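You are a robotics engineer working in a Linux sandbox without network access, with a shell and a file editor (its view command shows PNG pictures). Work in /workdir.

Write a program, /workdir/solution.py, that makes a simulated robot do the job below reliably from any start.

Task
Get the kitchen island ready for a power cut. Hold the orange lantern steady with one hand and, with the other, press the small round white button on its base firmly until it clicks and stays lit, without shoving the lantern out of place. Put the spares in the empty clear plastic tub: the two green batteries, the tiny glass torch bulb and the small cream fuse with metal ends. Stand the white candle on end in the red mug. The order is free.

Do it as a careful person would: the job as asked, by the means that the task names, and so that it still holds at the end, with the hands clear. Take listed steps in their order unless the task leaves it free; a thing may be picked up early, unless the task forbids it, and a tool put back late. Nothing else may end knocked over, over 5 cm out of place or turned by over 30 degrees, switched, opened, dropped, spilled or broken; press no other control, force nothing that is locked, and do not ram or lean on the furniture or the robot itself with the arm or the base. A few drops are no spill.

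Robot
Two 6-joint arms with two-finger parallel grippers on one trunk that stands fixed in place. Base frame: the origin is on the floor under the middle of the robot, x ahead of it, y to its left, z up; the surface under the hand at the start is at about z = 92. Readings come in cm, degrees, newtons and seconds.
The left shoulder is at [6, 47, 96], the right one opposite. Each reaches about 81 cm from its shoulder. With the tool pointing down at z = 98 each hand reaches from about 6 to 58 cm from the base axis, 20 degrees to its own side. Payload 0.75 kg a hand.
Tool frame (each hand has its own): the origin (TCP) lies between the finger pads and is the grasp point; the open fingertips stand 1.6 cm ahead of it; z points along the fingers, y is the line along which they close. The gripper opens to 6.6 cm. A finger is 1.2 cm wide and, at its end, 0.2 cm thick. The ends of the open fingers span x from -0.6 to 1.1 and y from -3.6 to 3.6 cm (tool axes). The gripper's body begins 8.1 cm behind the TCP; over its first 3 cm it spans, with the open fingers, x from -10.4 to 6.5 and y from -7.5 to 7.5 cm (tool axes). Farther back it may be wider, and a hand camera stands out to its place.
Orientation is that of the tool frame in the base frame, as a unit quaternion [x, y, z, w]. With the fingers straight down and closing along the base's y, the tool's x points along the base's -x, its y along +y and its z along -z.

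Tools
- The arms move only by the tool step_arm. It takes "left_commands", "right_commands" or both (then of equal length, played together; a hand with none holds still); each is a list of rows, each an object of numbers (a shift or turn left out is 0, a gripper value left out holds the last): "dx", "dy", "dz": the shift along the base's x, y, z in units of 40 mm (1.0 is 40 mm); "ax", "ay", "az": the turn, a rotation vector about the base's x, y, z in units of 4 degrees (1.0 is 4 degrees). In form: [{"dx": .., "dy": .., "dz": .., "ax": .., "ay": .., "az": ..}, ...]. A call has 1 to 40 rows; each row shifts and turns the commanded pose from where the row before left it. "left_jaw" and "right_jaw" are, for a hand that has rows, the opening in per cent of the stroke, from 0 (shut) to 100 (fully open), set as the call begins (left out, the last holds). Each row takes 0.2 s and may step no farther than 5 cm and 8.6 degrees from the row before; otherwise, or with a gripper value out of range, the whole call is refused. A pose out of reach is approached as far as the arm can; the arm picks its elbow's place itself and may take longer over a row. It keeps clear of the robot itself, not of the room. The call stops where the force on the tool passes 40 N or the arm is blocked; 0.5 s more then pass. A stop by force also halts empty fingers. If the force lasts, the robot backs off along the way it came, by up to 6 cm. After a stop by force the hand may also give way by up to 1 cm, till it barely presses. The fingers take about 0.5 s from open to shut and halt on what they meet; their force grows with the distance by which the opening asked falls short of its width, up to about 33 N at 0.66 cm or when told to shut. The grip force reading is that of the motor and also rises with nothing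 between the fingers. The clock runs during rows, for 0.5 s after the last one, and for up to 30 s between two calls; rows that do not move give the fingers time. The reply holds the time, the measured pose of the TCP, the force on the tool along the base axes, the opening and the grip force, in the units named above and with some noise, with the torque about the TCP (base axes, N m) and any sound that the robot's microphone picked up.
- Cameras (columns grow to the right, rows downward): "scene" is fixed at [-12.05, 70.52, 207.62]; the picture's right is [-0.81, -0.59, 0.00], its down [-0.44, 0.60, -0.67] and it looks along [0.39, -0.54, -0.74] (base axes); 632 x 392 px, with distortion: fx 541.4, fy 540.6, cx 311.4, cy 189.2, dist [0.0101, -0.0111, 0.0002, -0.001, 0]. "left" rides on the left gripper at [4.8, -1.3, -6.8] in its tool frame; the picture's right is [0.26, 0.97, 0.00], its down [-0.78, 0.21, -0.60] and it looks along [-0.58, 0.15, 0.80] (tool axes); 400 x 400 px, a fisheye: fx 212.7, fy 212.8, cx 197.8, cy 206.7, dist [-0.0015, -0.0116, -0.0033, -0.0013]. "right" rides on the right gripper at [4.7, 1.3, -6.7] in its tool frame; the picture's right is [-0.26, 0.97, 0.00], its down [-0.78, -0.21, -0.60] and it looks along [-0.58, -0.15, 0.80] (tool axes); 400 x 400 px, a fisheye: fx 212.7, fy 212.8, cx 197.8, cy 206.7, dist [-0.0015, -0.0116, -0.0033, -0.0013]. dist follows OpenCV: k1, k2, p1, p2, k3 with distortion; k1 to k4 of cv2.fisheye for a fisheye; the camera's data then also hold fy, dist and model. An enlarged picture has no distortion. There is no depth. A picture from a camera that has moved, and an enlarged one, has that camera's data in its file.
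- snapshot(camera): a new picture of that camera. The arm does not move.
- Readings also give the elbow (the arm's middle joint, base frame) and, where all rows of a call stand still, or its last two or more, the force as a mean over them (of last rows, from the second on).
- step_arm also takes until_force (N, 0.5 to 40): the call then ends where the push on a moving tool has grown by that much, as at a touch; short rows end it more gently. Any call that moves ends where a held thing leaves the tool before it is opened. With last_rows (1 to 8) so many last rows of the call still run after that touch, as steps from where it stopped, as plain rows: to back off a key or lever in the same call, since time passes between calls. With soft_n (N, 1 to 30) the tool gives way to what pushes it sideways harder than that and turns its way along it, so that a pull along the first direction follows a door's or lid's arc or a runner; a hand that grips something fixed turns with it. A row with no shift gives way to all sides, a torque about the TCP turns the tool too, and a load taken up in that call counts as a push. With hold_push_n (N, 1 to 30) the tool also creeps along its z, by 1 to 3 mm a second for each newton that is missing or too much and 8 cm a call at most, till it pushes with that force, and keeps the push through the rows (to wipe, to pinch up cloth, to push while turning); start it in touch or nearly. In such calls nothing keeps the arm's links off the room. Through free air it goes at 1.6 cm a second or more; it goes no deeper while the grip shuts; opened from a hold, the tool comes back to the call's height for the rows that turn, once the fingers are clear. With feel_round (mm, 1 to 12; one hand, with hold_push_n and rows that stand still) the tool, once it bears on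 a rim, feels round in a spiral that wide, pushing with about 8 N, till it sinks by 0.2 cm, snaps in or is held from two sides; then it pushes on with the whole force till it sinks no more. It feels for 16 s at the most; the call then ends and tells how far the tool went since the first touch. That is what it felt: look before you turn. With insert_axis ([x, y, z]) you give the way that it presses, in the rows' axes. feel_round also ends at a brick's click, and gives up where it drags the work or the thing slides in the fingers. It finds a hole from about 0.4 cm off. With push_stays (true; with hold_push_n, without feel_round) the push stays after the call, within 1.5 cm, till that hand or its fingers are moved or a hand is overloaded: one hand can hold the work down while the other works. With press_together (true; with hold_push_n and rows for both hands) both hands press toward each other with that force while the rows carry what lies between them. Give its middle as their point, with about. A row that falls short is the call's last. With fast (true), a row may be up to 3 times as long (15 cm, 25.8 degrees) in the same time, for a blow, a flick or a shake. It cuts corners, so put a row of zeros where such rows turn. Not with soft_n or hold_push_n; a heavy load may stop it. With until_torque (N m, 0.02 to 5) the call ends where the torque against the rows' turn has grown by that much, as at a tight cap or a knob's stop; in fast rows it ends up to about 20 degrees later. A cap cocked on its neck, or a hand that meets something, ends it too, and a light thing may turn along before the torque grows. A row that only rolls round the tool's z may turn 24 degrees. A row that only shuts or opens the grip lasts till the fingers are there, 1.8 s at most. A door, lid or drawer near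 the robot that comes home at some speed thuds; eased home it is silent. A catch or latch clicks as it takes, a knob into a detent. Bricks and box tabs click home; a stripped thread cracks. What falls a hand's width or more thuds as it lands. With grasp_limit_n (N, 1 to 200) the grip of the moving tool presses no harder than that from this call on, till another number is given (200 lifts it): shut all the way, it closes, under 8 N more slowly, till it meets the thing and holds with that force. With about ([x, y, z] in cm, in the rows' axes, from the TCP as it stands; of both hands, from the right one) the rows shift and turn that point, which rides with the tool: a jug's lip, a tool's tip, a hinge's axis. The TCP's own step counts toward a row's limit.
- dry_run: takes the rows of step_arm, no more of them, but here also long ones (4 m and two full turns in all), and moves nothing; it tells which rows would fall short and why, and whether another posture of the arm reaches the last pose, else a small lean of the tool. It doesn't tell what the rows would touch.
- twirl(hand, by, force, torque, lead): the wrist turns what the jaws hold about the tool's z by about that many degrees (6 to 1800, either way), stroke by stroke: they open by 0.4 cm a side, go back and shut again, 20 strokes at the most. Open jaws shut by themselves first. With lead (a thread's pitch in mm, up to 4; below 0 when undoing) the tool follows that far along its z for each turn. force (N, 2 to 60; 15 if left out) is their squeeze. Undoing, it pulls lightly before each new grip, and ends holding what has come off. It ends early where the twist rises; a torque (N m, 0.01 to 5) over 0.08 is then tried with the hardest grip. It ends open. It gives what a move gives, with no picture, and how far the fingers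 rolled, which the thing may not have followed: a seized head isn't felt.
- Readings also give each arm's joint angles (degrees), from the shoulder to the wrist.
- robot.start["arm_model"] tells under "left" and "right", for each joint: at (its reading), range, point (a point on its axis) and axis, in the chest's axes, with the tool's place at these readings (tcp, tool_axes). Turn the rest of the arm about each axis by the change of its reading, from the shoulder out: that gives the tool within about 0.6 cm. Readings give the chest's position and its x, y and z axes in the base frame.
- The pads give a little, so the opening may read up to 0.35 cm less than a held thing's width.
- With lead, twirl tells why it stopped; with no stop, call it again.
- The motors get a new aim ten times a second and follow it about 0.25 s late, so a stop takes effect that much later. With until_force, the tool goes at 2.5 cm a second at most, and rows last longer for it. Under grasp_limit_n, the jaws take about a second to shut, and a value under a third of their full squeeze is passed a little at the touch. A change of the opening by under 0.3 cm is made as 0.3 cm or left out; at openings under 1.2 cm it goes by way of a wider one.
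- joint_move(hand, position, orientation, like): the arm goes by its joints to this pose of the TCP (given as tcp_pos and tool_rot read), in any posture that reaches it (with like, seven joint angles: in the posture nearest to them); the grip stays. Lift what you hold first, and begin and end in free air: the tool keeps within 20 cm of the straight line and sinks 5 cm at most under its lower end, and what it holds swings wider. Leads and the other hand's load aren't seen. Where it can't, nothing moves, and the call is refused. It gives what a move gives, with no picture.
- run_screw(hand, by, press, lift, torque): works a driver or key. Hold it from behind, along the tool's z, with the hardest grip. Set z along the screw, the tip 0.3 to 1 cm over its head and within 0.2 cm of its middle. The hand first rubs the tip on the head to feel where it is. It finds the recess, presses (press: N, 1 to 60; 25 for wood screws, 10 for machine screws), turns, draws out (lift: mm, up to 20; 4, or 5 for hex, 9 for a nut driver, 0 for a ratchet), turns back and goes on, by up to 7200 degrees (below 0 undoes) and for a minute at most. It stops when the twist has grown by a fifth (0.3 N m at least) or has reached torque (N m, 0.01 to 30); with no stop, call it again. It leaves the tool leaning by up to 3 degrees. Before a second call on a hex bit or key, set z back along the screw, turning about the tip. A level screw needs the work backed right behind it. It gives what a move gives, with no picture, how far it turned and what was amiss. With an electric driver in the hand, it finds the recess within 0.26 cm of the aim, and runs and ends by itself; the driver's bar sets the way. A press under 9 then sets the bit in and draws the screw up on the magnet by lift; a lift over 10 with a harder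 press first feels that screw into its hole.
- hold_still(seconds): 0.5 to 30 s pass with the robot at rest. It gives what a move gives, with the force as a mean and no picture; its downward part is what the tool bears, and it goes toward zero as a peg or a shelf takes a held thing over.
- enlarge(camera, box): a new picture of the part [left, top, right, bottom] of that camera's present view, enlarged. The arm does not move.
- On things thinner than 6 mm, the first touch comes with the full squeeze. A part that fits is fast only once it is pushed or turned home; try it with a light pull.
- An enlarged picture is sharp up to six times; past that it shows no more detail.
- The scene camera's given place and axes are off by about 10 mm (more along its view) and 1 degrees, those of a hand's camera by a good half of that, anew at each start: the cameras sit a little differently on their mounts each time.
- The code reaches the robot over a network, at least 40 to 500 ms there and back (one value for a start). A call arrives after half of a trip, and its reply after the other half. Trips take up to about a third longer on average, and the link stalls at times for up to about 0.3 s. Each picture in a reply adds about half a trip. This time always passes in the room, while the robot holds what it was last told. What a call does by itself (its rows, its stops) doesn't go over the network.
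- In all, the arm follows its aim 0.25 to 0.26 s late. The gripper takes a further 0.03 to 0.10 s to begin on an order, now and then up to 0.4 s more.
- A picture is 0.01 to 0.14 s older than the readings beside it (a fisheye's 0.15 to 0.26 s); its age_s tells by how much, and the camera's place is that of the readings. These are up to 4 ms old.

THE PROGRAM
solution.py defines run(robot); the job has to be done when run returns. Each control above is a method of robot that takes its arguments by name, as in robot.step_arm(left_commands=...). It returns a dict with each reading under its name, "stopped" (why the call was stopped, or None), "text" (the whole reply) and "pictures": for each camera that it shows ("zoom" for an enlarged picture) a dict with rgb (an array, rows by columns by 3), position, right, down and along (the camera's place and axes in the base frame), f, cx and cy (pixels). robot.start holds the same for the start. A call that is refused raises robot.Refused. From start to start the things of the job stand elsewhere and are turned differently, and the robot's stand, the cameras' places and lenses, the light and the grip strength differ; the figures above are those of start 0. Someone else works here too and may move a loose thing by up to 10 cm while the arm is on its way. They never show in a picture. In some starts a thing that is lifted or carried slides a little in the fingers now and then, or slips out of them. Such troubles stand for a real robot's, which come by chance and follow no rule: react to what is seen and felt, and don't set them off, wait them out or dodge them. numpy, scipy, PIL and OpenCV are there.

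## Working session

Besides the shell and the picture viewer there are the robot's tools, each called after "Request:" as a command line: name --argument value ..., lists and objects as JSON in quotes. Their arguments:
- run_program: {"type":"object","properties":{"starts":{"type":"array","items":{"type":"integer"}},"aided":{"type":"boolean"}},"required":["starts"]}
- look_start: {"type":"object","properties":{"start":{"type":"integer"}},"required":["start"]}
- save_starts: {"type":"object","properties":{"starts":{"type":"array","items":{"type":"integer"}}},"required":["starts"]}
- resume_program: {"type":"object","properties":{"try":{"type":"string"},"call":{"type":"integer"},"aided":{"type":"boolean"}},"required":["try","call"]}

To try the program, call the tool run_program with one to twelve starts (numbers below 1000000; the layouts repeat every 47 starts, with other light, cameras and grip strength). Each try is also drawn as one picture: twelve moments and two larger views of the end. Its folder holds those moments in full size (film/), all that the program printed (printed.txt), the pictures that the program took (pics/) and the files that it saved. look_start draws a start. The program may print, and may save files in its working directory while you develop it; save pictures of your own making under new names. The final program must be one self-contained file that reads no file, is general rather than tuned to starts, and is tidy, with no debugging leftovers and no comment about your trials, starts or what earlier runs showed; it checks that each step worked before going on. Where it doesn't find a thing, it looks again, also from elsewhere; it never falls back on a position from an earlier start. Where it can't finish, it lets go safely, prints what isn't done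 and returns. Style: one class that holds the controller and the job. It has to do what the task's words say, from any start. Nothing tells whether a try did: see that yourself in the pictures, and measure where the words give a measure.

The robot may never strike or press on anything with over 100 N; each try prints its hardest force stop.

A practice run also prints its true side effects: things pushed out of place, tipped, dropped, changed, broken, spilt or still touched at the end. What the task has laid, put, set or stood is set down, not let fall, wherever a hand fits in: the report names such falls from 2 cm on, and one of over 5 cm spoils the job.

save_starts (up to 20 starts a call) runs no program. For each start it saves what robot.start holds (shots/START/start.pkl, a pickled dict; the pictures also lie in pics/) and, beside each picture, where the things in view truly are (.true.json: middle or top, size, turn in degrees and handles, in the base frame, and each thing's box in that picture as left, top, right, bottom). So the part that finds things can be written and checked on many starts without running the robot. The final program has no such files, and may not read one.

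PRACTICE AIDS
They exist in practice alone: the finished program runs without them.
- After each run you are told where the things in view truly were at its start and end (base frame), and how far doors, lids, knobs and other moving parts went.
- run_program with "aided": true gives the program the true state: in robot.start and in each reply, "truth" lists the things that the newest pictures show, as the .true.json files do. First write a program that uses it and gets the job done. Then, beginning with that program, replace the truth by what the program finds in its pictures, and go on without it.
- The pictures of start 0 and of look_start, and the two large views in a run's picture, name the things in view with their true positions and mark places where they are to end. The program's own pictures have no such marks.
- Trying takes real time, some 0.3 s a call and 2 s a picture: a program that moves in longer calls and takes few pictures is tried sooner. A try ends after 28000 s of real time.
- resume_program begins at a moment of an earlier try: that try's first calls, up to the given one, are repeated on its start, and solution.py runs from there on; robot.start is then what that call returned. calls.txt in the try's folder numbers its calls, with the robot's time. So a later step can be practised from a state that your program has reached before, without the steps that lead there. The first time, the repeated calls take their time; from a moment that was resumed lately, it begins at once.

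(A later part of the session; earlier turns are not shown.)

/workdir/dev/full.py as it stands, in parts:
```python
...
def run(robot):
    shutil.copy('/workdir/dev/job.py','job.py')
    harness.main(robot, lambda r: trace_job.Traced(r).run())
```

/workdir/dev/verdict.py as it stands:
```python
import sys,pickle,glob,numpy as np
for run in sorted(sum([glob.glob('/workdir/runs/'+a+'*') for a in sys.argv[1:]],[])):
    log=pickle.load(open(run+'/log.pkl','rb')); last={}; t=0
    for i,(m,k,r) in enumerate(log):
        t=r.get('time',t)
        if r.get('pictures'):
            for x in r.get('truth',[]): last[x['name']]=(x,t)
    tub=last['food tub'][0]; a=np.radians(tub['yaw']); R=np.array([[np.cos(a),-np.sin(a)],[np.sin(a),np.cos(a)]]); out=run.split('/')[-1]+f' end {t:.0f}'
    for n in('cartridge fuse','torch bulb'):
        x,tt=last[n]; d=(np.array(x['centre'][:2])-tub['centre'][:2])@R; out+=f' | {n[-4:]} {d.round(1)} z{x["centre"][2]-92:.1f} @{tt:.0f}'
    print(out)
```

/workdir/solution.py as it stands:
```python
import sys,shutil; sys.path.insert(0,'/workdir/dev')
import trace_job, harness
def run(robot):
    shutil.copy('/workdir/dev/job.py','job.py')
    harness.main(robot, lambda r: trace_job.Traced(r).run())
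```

```bash
cd /workdir && cp dev/final_v1.py solution.py; python3 dev/verdict.py 032; for r in runs/032_*; do echo == $r; grep -E "SETBACK|STOPPED|SOUND" $r/log.txt | cut -c1-170; done; echo; sed -n '/deliver candle/,/light_lantern/p' runs/032_start34/log.txt | cut -c1-170
```

```text
032_start34 end 687 | fuse [2.  2.5] z1.1 @687 | bulb [ 2.4 -2.2] z1.0 @546
032_start35 end 521 | fuse [1.4 3.1] z1.1 @521 | bulb [-2.8  1.3] z1.0 @434
032_start38 end 593 | fuse [-1.3 -2.9] z1.1 @460 | bulb [-1.8 -1.4] z0.9 @460
032_start39 end 437 | fuse [-1.   1.1] z1.1 @364 | bulb [-3.9  3.3] z1.0 @364
032_start40 end 657 | fuse [ 2.1 -3.5] z1.1 @657 | bulb [3.3 3.6] z0.9 @356
== runs/032_start34
 157    284s SETBACK the candle does not show where it was
   SOUND 292 heard click
== runs/032_start35
   SOUND 232 heard click
== runs/032_start38
   SOUND 250 heard click
== runs/032_start39
  61    118s SETBACK the bulb does not show where it was
   SOUND 225 heard click
== runs/032_start40
  49    110s SETBACK the fuse has to be gripped anew
 137    284s SETBACK the battery does not show where it was
   STOPPED 225 stopped in row 4 (right hand): the force on the tool passed its limit at 40 N (the readings are from after the stop); the commanded pose is now the measure
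 225    491s SETBACK the right arm was stopped: stopped in row 4 (right hand): the force on the tool passed its limit at 40 N (the readings are from after the stop); the 
   SOUND 265 heard click

 155    277s deliver candle mug
 155    277s  check_delivery mug
 155    277s  pick candle .
 155    277s   find_wick candle
 157    284s    confirm candle(44.9,-19.9,0.0,55) -> candle(44.9,-19.9,0.0,55) 0.20 reg err(0.3,0.2,-179) z1.0 t0
 157    284s SETBACK the candle does not show where it was
 157    284s recover
 160    293s deliver candle mug
 160    293s  check_delivery mug
 164    299s  detect candle ('candle(44.9,-19.8,0.0,-125)', 0.73, 'err(0.3,0.3,1) z1.0 t0')
 164    299s  pick candle .
 164    299s   find_wick candle
 166    304s    confirm candle(44.9,-19.8,0.0,-125) -> candle(45.0,-19.8,0.0,-125) 0.72 reg err(0.4,0.3,1) z1.0 t0
 169    309s    confirm candle(45.0,-19.8,0.0,-125) -> candle(45.0,-19.8,0.0,-125) 0.86 reg err(0.4,0.3,1) z1.0 t0
 170    309s    confirm candle(45.0,-19.8,0.0,-125) -> candle(44.9,-19.9,0.0,-125) 0.86 reg err(0.3,0.2,1) z1.0 t0
      wick 0.293
      wick 0.032
 170    309s   plan left 0 grasps -> mug None
 170    309s   plan right 1293 grasps -> mug 3.5 at [ 57.98 -35.43   8.6 ] z [ 0.75 -0.66 -0.02] roll -0.00
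 170    309s   take right candle *
 171    313s    jaw right 3.6 -> 3.61 F 0.0 tip [ 45.76 -13.82   9.55] z [ 0.39  0.05 -0.92] q [ 45.  18.  74. -15.  70. 159.]
 173    320s    confirm candle(44.9,-19.9,0.0,-125) -> candle(44.9,-19.9,0.0,-125) 0.86 reg err(0.3,0.2,1) z1.0 t0
 175    322s    confirm candle(44.9,-19.9,0.0,-125) -> candle(44.9,-19.9,0.0,-125) 0.85 reg err(0.3,0.2,1) z1.0 t0
 178    326s    jaw right 0 -> 1.94 F 33.1 tip [ 41.85 -24.51   0.  ] z [ 0.02  0.01 -1.  ] q [ 32.  16.  93.  -0.  70. -23.]
 180    330s  put right mug
 180    330s   plan right 1 grasps -> mug 3.5 at [ 57.98 -35.43   8.6 ] z [ 0.75 -0.67 -0.02] roll -0.00
 180    330s   route 5 legs
 183    338s   confirm mug(57.2,-34.7,0.0,-92) -> mug(57.0,-33.1,0.0,-89) 0.68 UNREG err(0.3,2.1,2) z4.5 t0
 190    348s   lowered [-0.    0.04 -0.09] width 1.94
 190    348s   release right 6.6
 191    350s    jaw right 6.6 -> 6.57 F 0.1 tip [ 57.69 -33.69  13.49] z [ 0.75 -0.67 -0.01] q [ 38.  27.  92. -95.  81. -61.]
 194    355s  check_delivery mug
 194    355s   route 3 legs
 198    366s   confirm mug(57.0,-33.1,0.0,-89) -> mug(57.2,-34.5,0.0,-92) 0.60 reg err(0.6,0.6,-1) z4.5 t0
 198    366s   detect standing candle ('standing candle(57.1,-32.9,0.0,0)', 0.65, 'err(0.5,0.3,42) z8.6 t90')
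 198    366s   shows_inside standing candle(57.1,-32.9,0.0,0) True err(0.5,0.3,42) z8.6 t90
 198    366s recover
 200    368s light_lantern
```

```bash
cd /workdir && for n in 34 39 40 35 38; do echo == $n; python3 - $n <<'E'
import sys,os
n=sys.argv[1]; L=[l.split() for l in open(f'runs/031_start{n}/calls.txt')]
print(' '.join(f"[{l[0]}@{float(l[1]):.0f}]" for l in L if l[3]=='hold_still'))
print(' '.join(f[:-4].replace('_left','L').replace('_right','R').replace('_zoom','z').replace('_scene','S') for f in sorted(os.listdir(f'runs/031_start{n}/pics')) if f.endswith('png')))
E
done; cat dev/pics.py
```

```text
== 34
[30@63] [58@112] [64@124] [97@187] [132@244] [165@299] [185@332] [213@382] [234@417] [300@590] [341@690]
000L 000R 000S 004z 005z 006z 007z 008z 009z 010z 013L 015L 018L 026R 028R 031R 039S 043L 045L 053L 054z 069L 071z 074S 077L 079L 084S 086L 089z 092L 094L 101L 102z 116L 118z 121S 124L 127L 134L 135z 156L 158z 160S 163L 165L 173L 174z 192L 194z 196S 198R 199z 201R 202z 206R 209R 219S 221R 223z 225R 226z 228R 229z 232R 235R 242R 243z 249S 251R 252z 266R 268z 270S 271z 272z 276z 277R 291z 293z 294R 309z 312z 313R 322L 324L 344S 345z 347z 348R 366z 368z 369R 383z 385S
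== 39
[27@61] [32@71] [64@127] [90@171] [123@223] [141@250] [162@283] [204@358] [243@424] [249@443]
000L 000R 000S 003z 004z 006z 007z 009L 012L 014L 022R 025R 027R 036S 040L 044S 046L 049z 052L 054L 062L 063z 077L 080z 082S 085L 087L 094L 096z 108L 111z 113S 116L 118L 125L 126z 146L 148z 150S 153L 155L 162L 163z 171S 173L 174z 188L 190z 193S 195R 196z 198R 199z 203R 208R 218R 219z 235R 237z 239S 240z 241z 245z 246L 256R 258R 284S 285z 287S
== 40
[29@71] [56@124] [89@188] [114@230] [136@271] [167@330] [203@405] [261@550] [276@586] [304@650]
000L 000R 000S 004z 005z 006z 007z 008z 009z 012L 014L 017L 025R 028R 030R 039S 043L 045L 055L 056z 069L 071z 074S 077L 080L 090L 091z 109L 111z 114S 117L 120L 132L 133z 146S 148L 149z 162L 165z 167S 170L 172L 180L 181z 197L 199z 201S 203L 204z 207R 208z 212R 214R 221R 222z 236R 238z 240S 241z 242z 246z 247R 266z 269z 270R 280L 282L 305S 306z 308z 309R 324S 325z 327z 328R 346z 348S
== 35
[29@62] [60@118] [91@179] [104@202] [145@274] [173@320] [209@396] [261@514] [283@573]
000L 000R 000S 004z 005z 006z 007z 008z 009z 012L 014L 017L 025R 027R 030R 038S 042L 046L 056L 057z 072L 074z 077S 080L 082L 090L 091z 109L 112z 114S 117L 120L 130S 132L 134z 137L 139L 148L 149z 170L 172z 175S 178L 181L 188L 189z 201L 203z 205S 207L 208z 211R 212z 216R 218R 226R 227z 240R 242z 244S 245z 246z 250z 251R 265z 268z 269R 278L 281L 304S 305z 307z 308R 322z 324S
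== 38
[29@68] [58@119] [84@165] [115@216] [143@263] [162@296] [202@377] [269@547] [313@667]
000L 000R 000S 004z 005z 006z 007z 008z 009z 011L 014L 017L 025R 028R 030R 039S 043L 045L 053L 054z 070L 072z 075S 077L 080L 087L 088z 102L 104z 106S 109L 112L 120L 121z 136L 139z 141S 144L 146L 153L 154z 168L 170z 172S 174R 175z 177R 178z 182R 184R 194S 196R 198z 200R 201z 203R 204z 208R 210R 217R 218z 232R 235z 237S 238z 239z 243z 244R 258z 260z 261R 277z 280z 281R 290L 292L 312S 313z 315z 316R 331z 333z 334R 355z 357S
import sys,pickle,numpy as np,cv2
from PIL import Image
ims=[]; log=None
for a in sys.argv[1:]:
    if not a.isdigit(): log=pickle.load(open(a+'/log.pkl','rb')); continue
    i=int(a)
    while not(log[i][0] in('snapshot','enlarge')): i-=1
    p=list(log[i][2]['pictures'].values())[0]['rgb']; s=400/max(p.shape[:2]); p=cv2.resize(p,None,fx=s,fy=s,interpolation=cv2.INTER_AREA)
    q=np.zeros((400,400,3),np.uint8); q[:p.shape[0],:p.shape[1]]=p[:400,:400]; ims.append(cv2.putText(q,str(i),(2,16),0,0.6,(0,255,0),2))
c=min(4,len(ims))
while len(ims)%c: ims.append(np.zeros((400,400,3),np.uint8))
Image.fromarray(np.vstack([np.hstack(ims[i:i+c]) for i in range(0,len(ims),c)])).save('/tmp/a.png')
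```

```bash
cd /workdir && cat > dev/pp.py <<'E'
import sys,glob,numpy as np,cv2
ims=[]
for a in sys.argv[1:]:
    if '_' in a: run=a; continue
    f=glob.glob(f'/workdir/runs/{run}/pics/{int(a):03d}_*.png')[0]; p=cv2.imread(f); s=400/max(p.shape[:2]); p=cv2.resize(p,None,fx=s,fy=s,interpolation=cv2.INTER_AREA)
    q=np.zeros((400,400,3),np.uint8); q[:p.shape[0],:p.shape[1]]=p[:400,:400]; ims.append(cv2.putText(q,run[-2:]+':'+a,(2,16),0,0.6,(0,255,0),2))
c=min(4,len(ims))
while len(ims)%c: ims.append(np.zeros((400,400,3),np.uint8))
cv2.imwrite('/tmp/a.png',np.vstack([np.hstack(ims[i:i+c]) for i in range(0,len(ims),c)]))
E
python3 dev/pp.py 031_start34 209 219 242 243 249 251 252 268 031_start39 155 162 163 171 031_start40 270 282 305 309; sed -n '178,187p;203,214p' runs/031_start34/calls.txt | tr '\n' ';'; echo; sed -n '130,142p' runs/031_start39/calls.txt | tr '\n' ';'; echo; sed -n '225,277p' runs/031_start40/calls.txt | tr '\n' ';'
```

```text
178 320.2 s snapshot;179 322.2 s step_arm;180 323.7 s step_arm;181 325.3 s step_arm;182 327.2 s step_arm;183 328.3 s step_arm;184 329.8 s step_arm;185 331.5 s hold_still;186 335.0 s step_arm;187 335.1 s snapshot;203 362.0 s step_arm;204 363.5 s step_arm;205 365.1 s step_arm;206 366.8 s step_arm;207 375.6 s step_arm;208 375.8 s snapshot;209 376.0 s enlarge;210 377.5 s step_arm;211 379.3 s step_arm;212 380.4 s step_arm;213 382.0 s hold_still;214 383.5 s step_arm;
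130 233.5 s step_arm;131 234.9 s step_arm;132 236.6 s step_arm;133 238.2 s step_arm;134 242.1 s step_arm;135 242.2 s snapshot;136 242.7 s enlarge;137 243.8 s step_arm;138 245.8 s step_arm;139 247.4 s step_arm;140 248.4 s step_arm;141 250.1 s hold_still;142 252.5 s step_arm;
225 475.7 s step_arm;226 481.2 s step_arm;227 481.5 s enlarge;228 486.2 s step_arm;229 492.0 s step_arm;230 492.4 s enlarge;231 493.4 s snapshot;232 495.5 s step_arm;233 497.2 s step_arm;234 498.4 s step_arm;235 500.1 s step_arm;236 507.1 s step_arm;237 509.0 s step_arm;238 510.9 s step_arm;239 512.7 s step_arm;240 513.1 s snapshot;241 514.8 s step_arm;242 515.1 s snapshot;243 516.8 s step_arm;244 518.2 s step_arm;245 519.5 s step_arm;246 521.5 s step_arm;247 523.4 s step_arm;248 525.2 s step_arm;249 527.1 s step_arm;250 528.9 s step_arm;251 530.8 s step_arm;252 532.6 s step_arm;253 534.5 s step_arm;254 536.3 s step_arm;255 539.0 s step_arm;256 540.6 s step_arm;257 542.5 s step_arm;258 544.2 s step_arm;259 546.0 s step_arm;260 547.9 s step_arm;261 549.7 s hold_still;262 556.6 s step_arm;263 562.5 s step_arm;264 562.8 s snapshot;265 563.4 s enlarge;266 569.8 s step_arm;267 570.1 s enlarge;268 571.1 s snapshot;269 573.2 s step_arm;270 575.3 s step_arm;271 577.0 s step_arm;272 578.9 s step_arm;273 581.3 s step_arm;274 582.8 s step_arm;275 584.0 s step_arm;276 585.8 s hold_still;277 587.7 s step_arm;
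```

View /tmp/a.png

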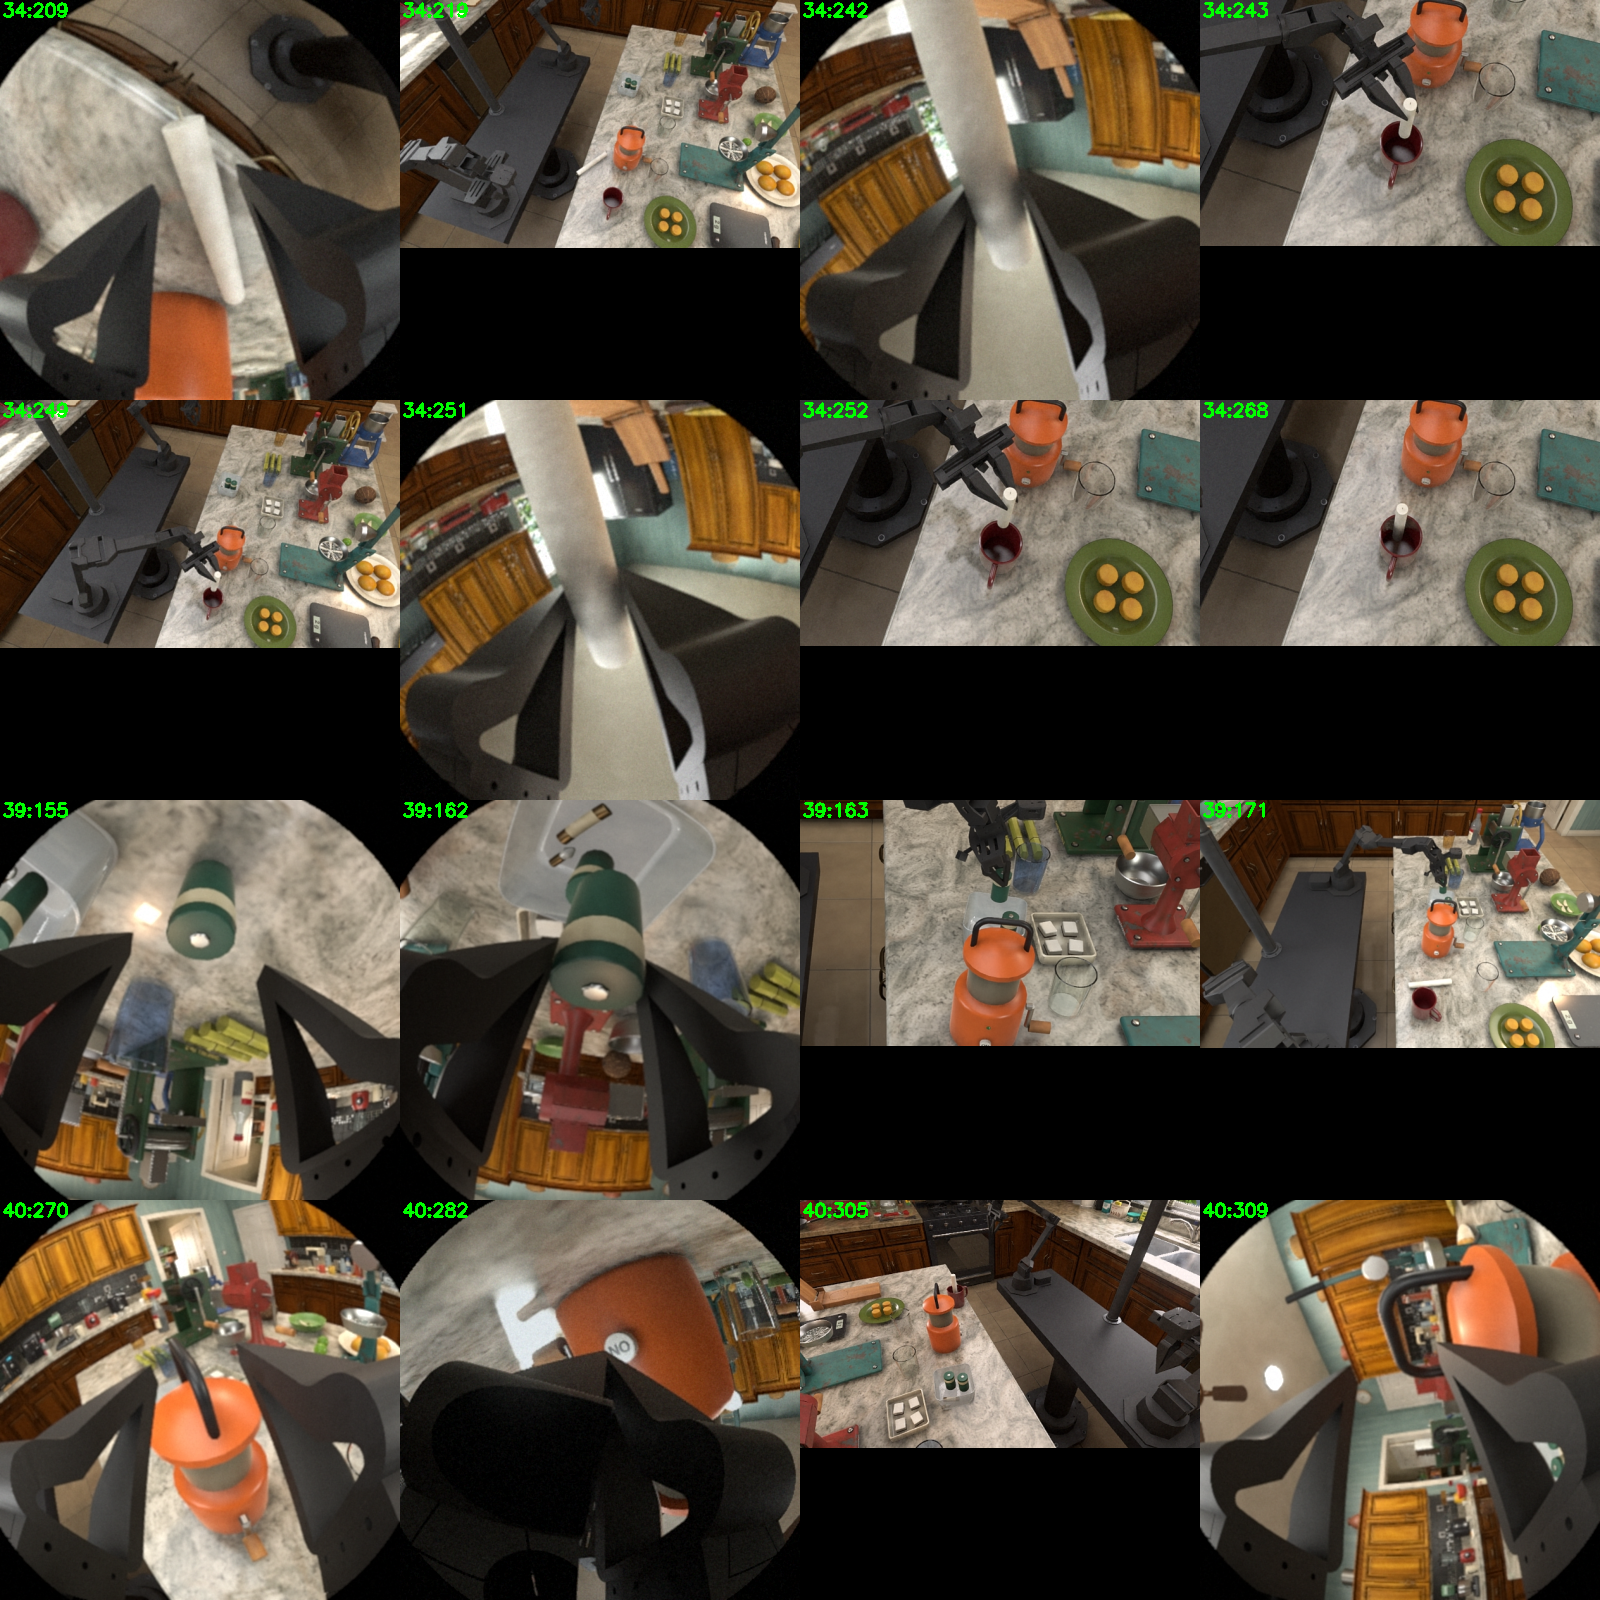

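```bash
cd /workdir && cat > dev/lan.py <<'E'
import sys,re,glob,pickle,numpy as np
for run in sorted(sum([glob.glob('/workdir/runs/'+a+'*') for a in sys.argv[1:]],[])):
    txt=open(run+'/log.txt').read(); txt=txt[txt.find('light_lantern'):]
    P=np.array([[float(x) for x in p] for p in re.findall(r'\(\[([-\d.]+), ([-\d.]+), ([-\d.]+)\], ([-\d.]+), (\S+?)\)',txt)])
    if not len(P): continue
    n=int(run.split('start')[-1]); d=np.hypot(*(P[:,:2]-P[0,:2]).T); a=np.abs((P[:,3]-P[0,3]+180)%360-180)
    pp=re.findall(r'pressing_pose (.*)',txt); pl=re.findall(r'plan_press (none|\w+ [\d.]+)',txt)
    print(f'{n:4d} L{n%47:2d} max shift {d.max():.1f} lift {P[:,2].max()-P[0,2]:.1f} turn {a.max():3.0f} tilt {P[:,4].max():.0f} strokes {txt.count(" stroke ")} | {pp[0] if pp else ""} | {pl[:3]}')
E
python3 dev/lan.py 028 029 030 032 | sed 's/lantern//g' | sort -k2,3 | cut -c1-175
```

```text
 188 L 0 max shift 0.9 lift 0.1 turn  79 tilt 1 strokes 2 | (51.1,-6.5,0.0,166) -> (51.1,-6.5,0.0,243) | ['none', 'left 1.9']
 235 L 0 max shift 1.0 lift 0.1 turn  75 tilt 1 strokes 2 | (51.2,-6.4,0.0,168) -> (51.2,-6.4,0.0,243) | ['none', 'left 2.0']
 236 L 1 max shift 0.1 lift 0.0 turn   1 tilt 0 strokes 0 | (55.3,-3.0,0.0,-119) -> (55.3,-3.0,0.0,-119) | ['left 2.3', 'left 2.3']
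 237 L 2 max shift 0.9 lift 0.2 turn 179 tilt 0 strokes 4 | (49.0,-12.2,0.0,57) -> (49.0,-12.2,0.0,234) | ['none', 'left 2.0']
 238 L 3 max shift 0.5 lift 0.1 turn  56 tilt 1 strokes 2 | (55.6,-4.0,0.0,177) -> (55.6,-4.0,0.0,234) | ['none', 'left 2.3']
 239 L 4 max shift 0.9 lift 0.0 turn 138 tilt 0 strokes 3 | (48.2,-21.5,0.0,68) -> (48.2,-21.5,0.0,207) | ['none', 'left 3.5']
 240 L 5 max shift 0.2 lift 0.0 turn   2 tilt 0 strokes 0 | (50.2,7.2,0.0,-100) -> (50.2,7.2,0.0,-100) | ['left 3.5', 'left 3.5']
 241 L 6 max shift 0.0 lift 0.0 turn   0 tilt 0 strokes 0 | (64.5,-9.4,0.0,-80) -> (64.5,-9.4,0.0,-80) | ['left 10.1', 'left 10.2']
 242 L 7 max shift 0.1 lift 0.1 turn   1 tilt 1 strokes 0 | (61.6,8.8,0.0,177) -> (61.6,8.8,0.0,177) | ['left 14.0', 'left 12.7']
 196 L 8 max shift 0.3 lift 0.0 turn   1 tilt 1 strokes 0 | (54.2,-1.5,0.0,3) -> (54.2,-1.5,0.0,3) | ['right 3.8', 'right 3.7']
 243 L 8 max shift 0.1 lift 0.0 turn   1 tilt 0 strokes 0 | (54.5,-1.2,0.0,2) -> (54.5,-1.2,0.0,2) | ['right 3.7', 'right 3.7']
 197 L 9 max shift 0.1 lift 0.0 turn   0 tilt 0 strokes 0 | (58.0,-9.2,0.0,3) -> (58.0,-9.2,0.0,3) | ['right 6.0', 'right 6.1']
 244 L 9 max shift 0.2 lift 0.0 turn   2 tilt 0 strokes 0 | (57.9,-9.5,0.0,4) -> (57.9,-9.5,0.0,4) | ['right 6.9', 'right 6.8']
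 198 L10 max shift 0.3 lift 0.1 turn   3 tilt 0 strokes 0 | (50.1,-13.2,0.0,-45) -> (50.1,-13.2,0.0,-45) | ['right 3.7', 'right 3.6']
 199 L11 max shift 0.1 lift 0.0 turn   0 tilt 0 strokes 0 | (56.3,-4.2,0.0,-173) -> (56.3,-4.2,0.0,-173) | ['left 4.3', 'left 4.2']
 201 L13 max shift 0.3 lift 0.0 turn   1 tilt 0 strokes 0 | (49.8,-10.9,0.0,-70) -> (49.8,-10.9,0.0,-70) | ['right 3.4', 'right 3.3']
 202 L14 max shift 9.9 lift 1.0 turn  68 tilt 1 strokes 2 | (58.0,-26.5,0.0,177) -> (50.7,-20.3,0.0,245) | ['none', 'left 4.2']
 203 L15 max shift 0.0 lift 0.0 turn   0 tilt 0 strokes 0 | (52.5,-6.2,0.0,-113) -> (52.5,-6.2,0.0,-113) | ['left 2.0', 'left 2.0']
 204 L16 max shift 0.7 lift 0.1 turn 103 tilt 0 strokes 2 | (53.5,-19.7,0.0,109) -> (53.5,-19.7,0.0,216) | ['none', 'left 3.7']
 205 L17 max shift 0.5 lift 0.1 turn  76 tilt 1 strokes 2 | (46.1,-19.2,0.0,122) -> (46.1,-19.2,0.0,198) | ['none', 'left 2.7']
 206 L18 max shift 0.0 lift 0.0 turn   0 tilt 0 strokes 0 | (54.8,-17.7,0.0,-110) -> (54.8,-17.7,0.0,-110) | ['left 4.6', 'left 4.4']
 207 L19 max shift 4.1 lift 5.7 turn 140 tilt 2 strokes 5 | (54.6,-10.6,0.0,58) -> (53.5,-14.4,0.0,207) | ['none', 'left 4.0']
 208 L20 max shift 0.4 lift 0.0 turn   4 tilt 0 strokes 0 | (56.9,4.0,0.0,-120) -> (56.9,4.0,0.0,-120) | ['left 3.4', 'left 3.4']
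 209 L21 max shift 0.9 lift 0.1 turn 102 tilt 0 strokes 2 | (53.6,-14.7,0.0,-4) -> (53.6,-14.7,0.0,252) | ['none', 'left 3.1']
 210 L22 max shift 0.5 lift 0.1 turn 159 tilt 0 strokes 4 | (48.8,-12.2,0.0,66) -> (48.8,-12.2,0.0,225) | ['none', 'left 2.3']
 211 L23 max shift 0.1 lift 0.0 turn   0 tilt 0 strokes 0 | (49.5,-10.8,0.0,0) -> (49.5,-10.8,0.0,0) | ['right 7.6', 'right 7.0']
 212 L24 max shift 0.8 lift 0.1 turn 114 tilt 1 strokes 2 | (48.6,-17.1,0.0,107) -> (48.6,-17.1,0.0,225) | ['none', 'left 2.6']
 213 L25 max shift 0.3 lift 0.0 turn   0 tilt 0 strokes 0 | (46.8,-8.2,0.0,-147) -> (46.8,-8.2,0.0,-147) | ['left 2.3', 'left 2.3']
 214 L26 max shift 1.2 lift 1.0 turn 117 tilt 0 strokes 3 | (51.5,-22.0,0.0,97) -> (51.5,-22.0,0.0,216) | ['none', 'left 4.9']
 215 L27 max shift 0.5 lift 0.1 turn  43 tilt 0 strokes 2 | (53.1,-17.7,0.0,173) -> (53.1,-17.7,0.0,216) | ['none', 'left 3.4']
 216 L28 max shift 0.0 lift 0.0 turn   0 tilt 0 strokes 0 | (48.9,-11.0,0.0,-177) -> (48.9,-11.0,0.0,-177) | ['left 4.1', 'left 3.8']
 217 L29 max shift 0.2 lift 0.0 turn   1 tilt 0 strokes 0 | (62.7,-2.3,0.0,-36) -> (62.7,-2.3,0.0,-36) | ['right 3.9', 'right 3.9']
 218 L30 max shift 0.8 lift 0.0 turn  53 tilt 0 strokes 2 | (49.0,-20.4,0.0,146) -> (49.0,-20.4,0.0,198) | ['none', 'left 3.4']
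 219 L31 max shift 0.7 lift 0.3 turn  36 tilt 1 strokes 2 | (55.8,-5.4,0.0,-173) -> (55.0,-6.2,0.0,226) | ['none', 'left 3.3']
 220 L32 max shift 0.0 lift 0.0 turn   0 tilt 0 strokes 0 | (47.9,-2.8,0.0,25) -> (47.9,-2.8,0.0,25) | ['right 6.6', 'right 6.3']
 221 L33 max shift 0.0 lift 0.0 turn   0 tilt 0 strokes 0 | (56.5,-4.4,0.0,-174) -> (56.5,-4.4,0.0,-174) | ['left 9.1', 'none', 'left 8.2']
  34 L34 max shift 1.1 lift 0.2 turn 140 tilt 1 strokes 5 | (58.4,-13.8,0.0,6) -> (58.4,-13.8,0.0,225) | ['none', 'left 3.5']
  35 L35 max shift 0.4 lift 0.1 turn  70 tilt 0 strokes 2 | (49.6,-0.3,0.0,167) -> (49.6,-0.3,0.0,234) | ['none', 'left 2.2']
  38 L38 max shift 5.8 lift 0.1 turn 155 tilt 0 strokes 4 | (53.5,-27.4,0.0,3) -> (48.5,-24.3,0.0,215) | ['none', 'left 5.2']
  39 L39 max shift 0.1 lift 0.0 turn   0 tilt 0 strokes 0 | (52.1,-5.5,0.0,-8) -> (52.1,-5.5,0.0,-8) | ['right 6.1', 'right 6.4']
  40 L40 max shift 5.0 lift 0.7 turn  15 tilt 1 strokes 2 | (68.3,-10.6,0.0,-91) -> (63.8,-8.5,0.0,254) | ['none', 'left 5.4', 'left 5.5']
```

```bash
cd /workdir && md5sum solution.py dev/final_v1.py dev/job.py && wc -l solution.py && ls -d runs/* 2>/dev/null | tail -5; ls; grep -n "open(\|truth\|pickle\|imwrite\|imread" solution.py | head
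```

```text
10e6f986a9f7e6a7ec217181994a6116  solution.py
10e6f986a9f7e6a7ec217181994a6116  dev/final_v1.py
10e6f986a9f7e6a7ec217181994a6116  dev/job.py
2064 solution.py
runs/032_start34
runs/032_start35
runs/032_start38
runs/032_start39
runs/032_start40
dev
pics
runs
shots
solution.py
src
start0
```

```bash
cd /workdir && cat dev/tubs.py && sed -n 1,60p solution.py
```

```text
"""For each run: the last hand picture that looks down into the tub, and the last scene enlargement of it."""
import sys,glob,json,os,numpy as np,cv2
def proj(c,p):
    A=np.array([c['right'],c['down'],c['along']]); x,y,z=A@(p-c['position'])
    if c.get('model')=='fisheye':
        r=np.hypot(x,y); t=np.arctan2(r,z); x,y=x*t/r,y*t/r
    else: x,y=x/z,y/z
    return np.array([c['cx']+c['f']*x,c['cy']+c['f']*y]),z
tiles=[]
pre=sys.argv[1]
for a in sys.argv[2:]:
    n,x,y=a.split(','); run=f'/workdir/runs/{pre}_start{n}'; p=np.array([float(x),float(y),94.5]); best=None
    for f in sorted(glob.glob(run+'/pics/*_left.json')+glob.glob(run+'/pics/*_right.json')):
        c=json.load(open(f)); c['position']=np.array(c['position']); px,z=proj(c,p); d=c['position']-p
        if z>0 and np.linalg.norm(d)<27 and np.hypot(*d[:2])<0.75*d[2] and np.hypot(*(px-200))<150 and px[1]<190: best=(f,c,px,np.linalg.norm(d))
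    f,c,px,d=best; im=cv2.imread(f[:-4]+'png'); h=8.5*c['f']/d; s=210/h
    t=cv2.warpAffine(im,np.array([[s,0,210-s*px[0]],[0,s,210-s*px[1]]]),(420,420),flags=cv2.INTER_CUBIC)
    cv2.putText(t,f'{n} {os.path.basename(f)[:-5]}',(5,20),0,0.65,(0,255,255),2); tiles.append(t)
while len(tiles)%3: tiles.append(tiles[0]*0)
cv2.imwrite('/tmp/a.png',np.vstack([np.hstack(tiles[i:i+3]) for i in range(0,len(tiles),3)]))
"""Gets the kitchen island ready for a power cut.

The scene camera's pictures are joined into a chart of the worktop's grain.
Each hand picture is matched to that chart, which tells where the hand truly
is. Things are found by fitting simple solids to their colours and edges, and
every move is planned against those solids.

Lengths are in cm, angles in degrees and forces in N, all in the base frame.
"""
from types import SimpleNamespace

import cv2
import numpy as np
from scipy.optimize import least_squares
from scipy.spatial.transform import Rotation

TOP = 92.0                              # height of the worktop
UP = np.array([0.0, 0.0, 1.0])
DOWN = np.diag([-1.0, 1.0, -1.0])       # the tool, pointing straight down
CELL = 0.12                             # size of a cell of the chart
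CHART_LOW = np.array([20.0, -80.0])
CHART_SHAPE = (600, 1320)
WORK_LOW, WORK_HIGH = np.array([28.0, -62.0]), np.array([74.0, 60.0])
FREE_DEPTH = 28.0                       # of the worktop's front strip, which holds only the job's things

STROKE = 6.6                            # full opening of a gripper
TIP = np.array([0.25, 0.0, 1.6])        # middle of the fingertips, tool frame
TIP_HALF_WIDTH = 0.5
JOINT_SPREAD = np.array([1.5, 1.0, 1.0, 4.0, 1.5, 2.0])    # likely errors of the joints' readings
STIFFNESS = np.array([6.0, 2.6, 7.0, 1.2, 0.9, 0.4])       # of the joints, N m a degree
JOINT_WEIGHTS = np.array([2.0, 1.5, 1.2, 0.5, 0.7, 0.3])   # how much each joint's turn sweeps
POSE_SPREAD = np.array([0.2, 0.2, 0.2, 0.5, 0.5, 0.5])     # likely errors of the pose once those are known

BAR = 26.2                              # height of the lantern's handle
BUTTON = np.array([0.0, -6.6, 4.5])     # middle of the button's face, lantern frame
TUB_STRAIGHT, TUB_CORNER, TUB_HEIGHT = 3.7, 2.2, 7.0
TUB_FLOOR, MUG_FLOOR = 0.4, 0.6
RELIEF = 6.0                            # share of the lantern's weight that a hand takes up to move it


class Setback(Exception):
    """A step did not work and may be tried afresh."""


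# ---------------------------------------------------------------- geometry

def unit(v):
    v = np.asarray(v, float)
    return v / (np.linalg.norm(v, axis=-1, keepdims=True) + 1e-12)


def length(v):
    return np.sqrt(np.einsum("...i,...i", v, v))


def turn(vector):
    """The rotation matrix of a rotation vector."""
    return Rotation.from_rotvec(vector, degrees=True).as_matrix()
```

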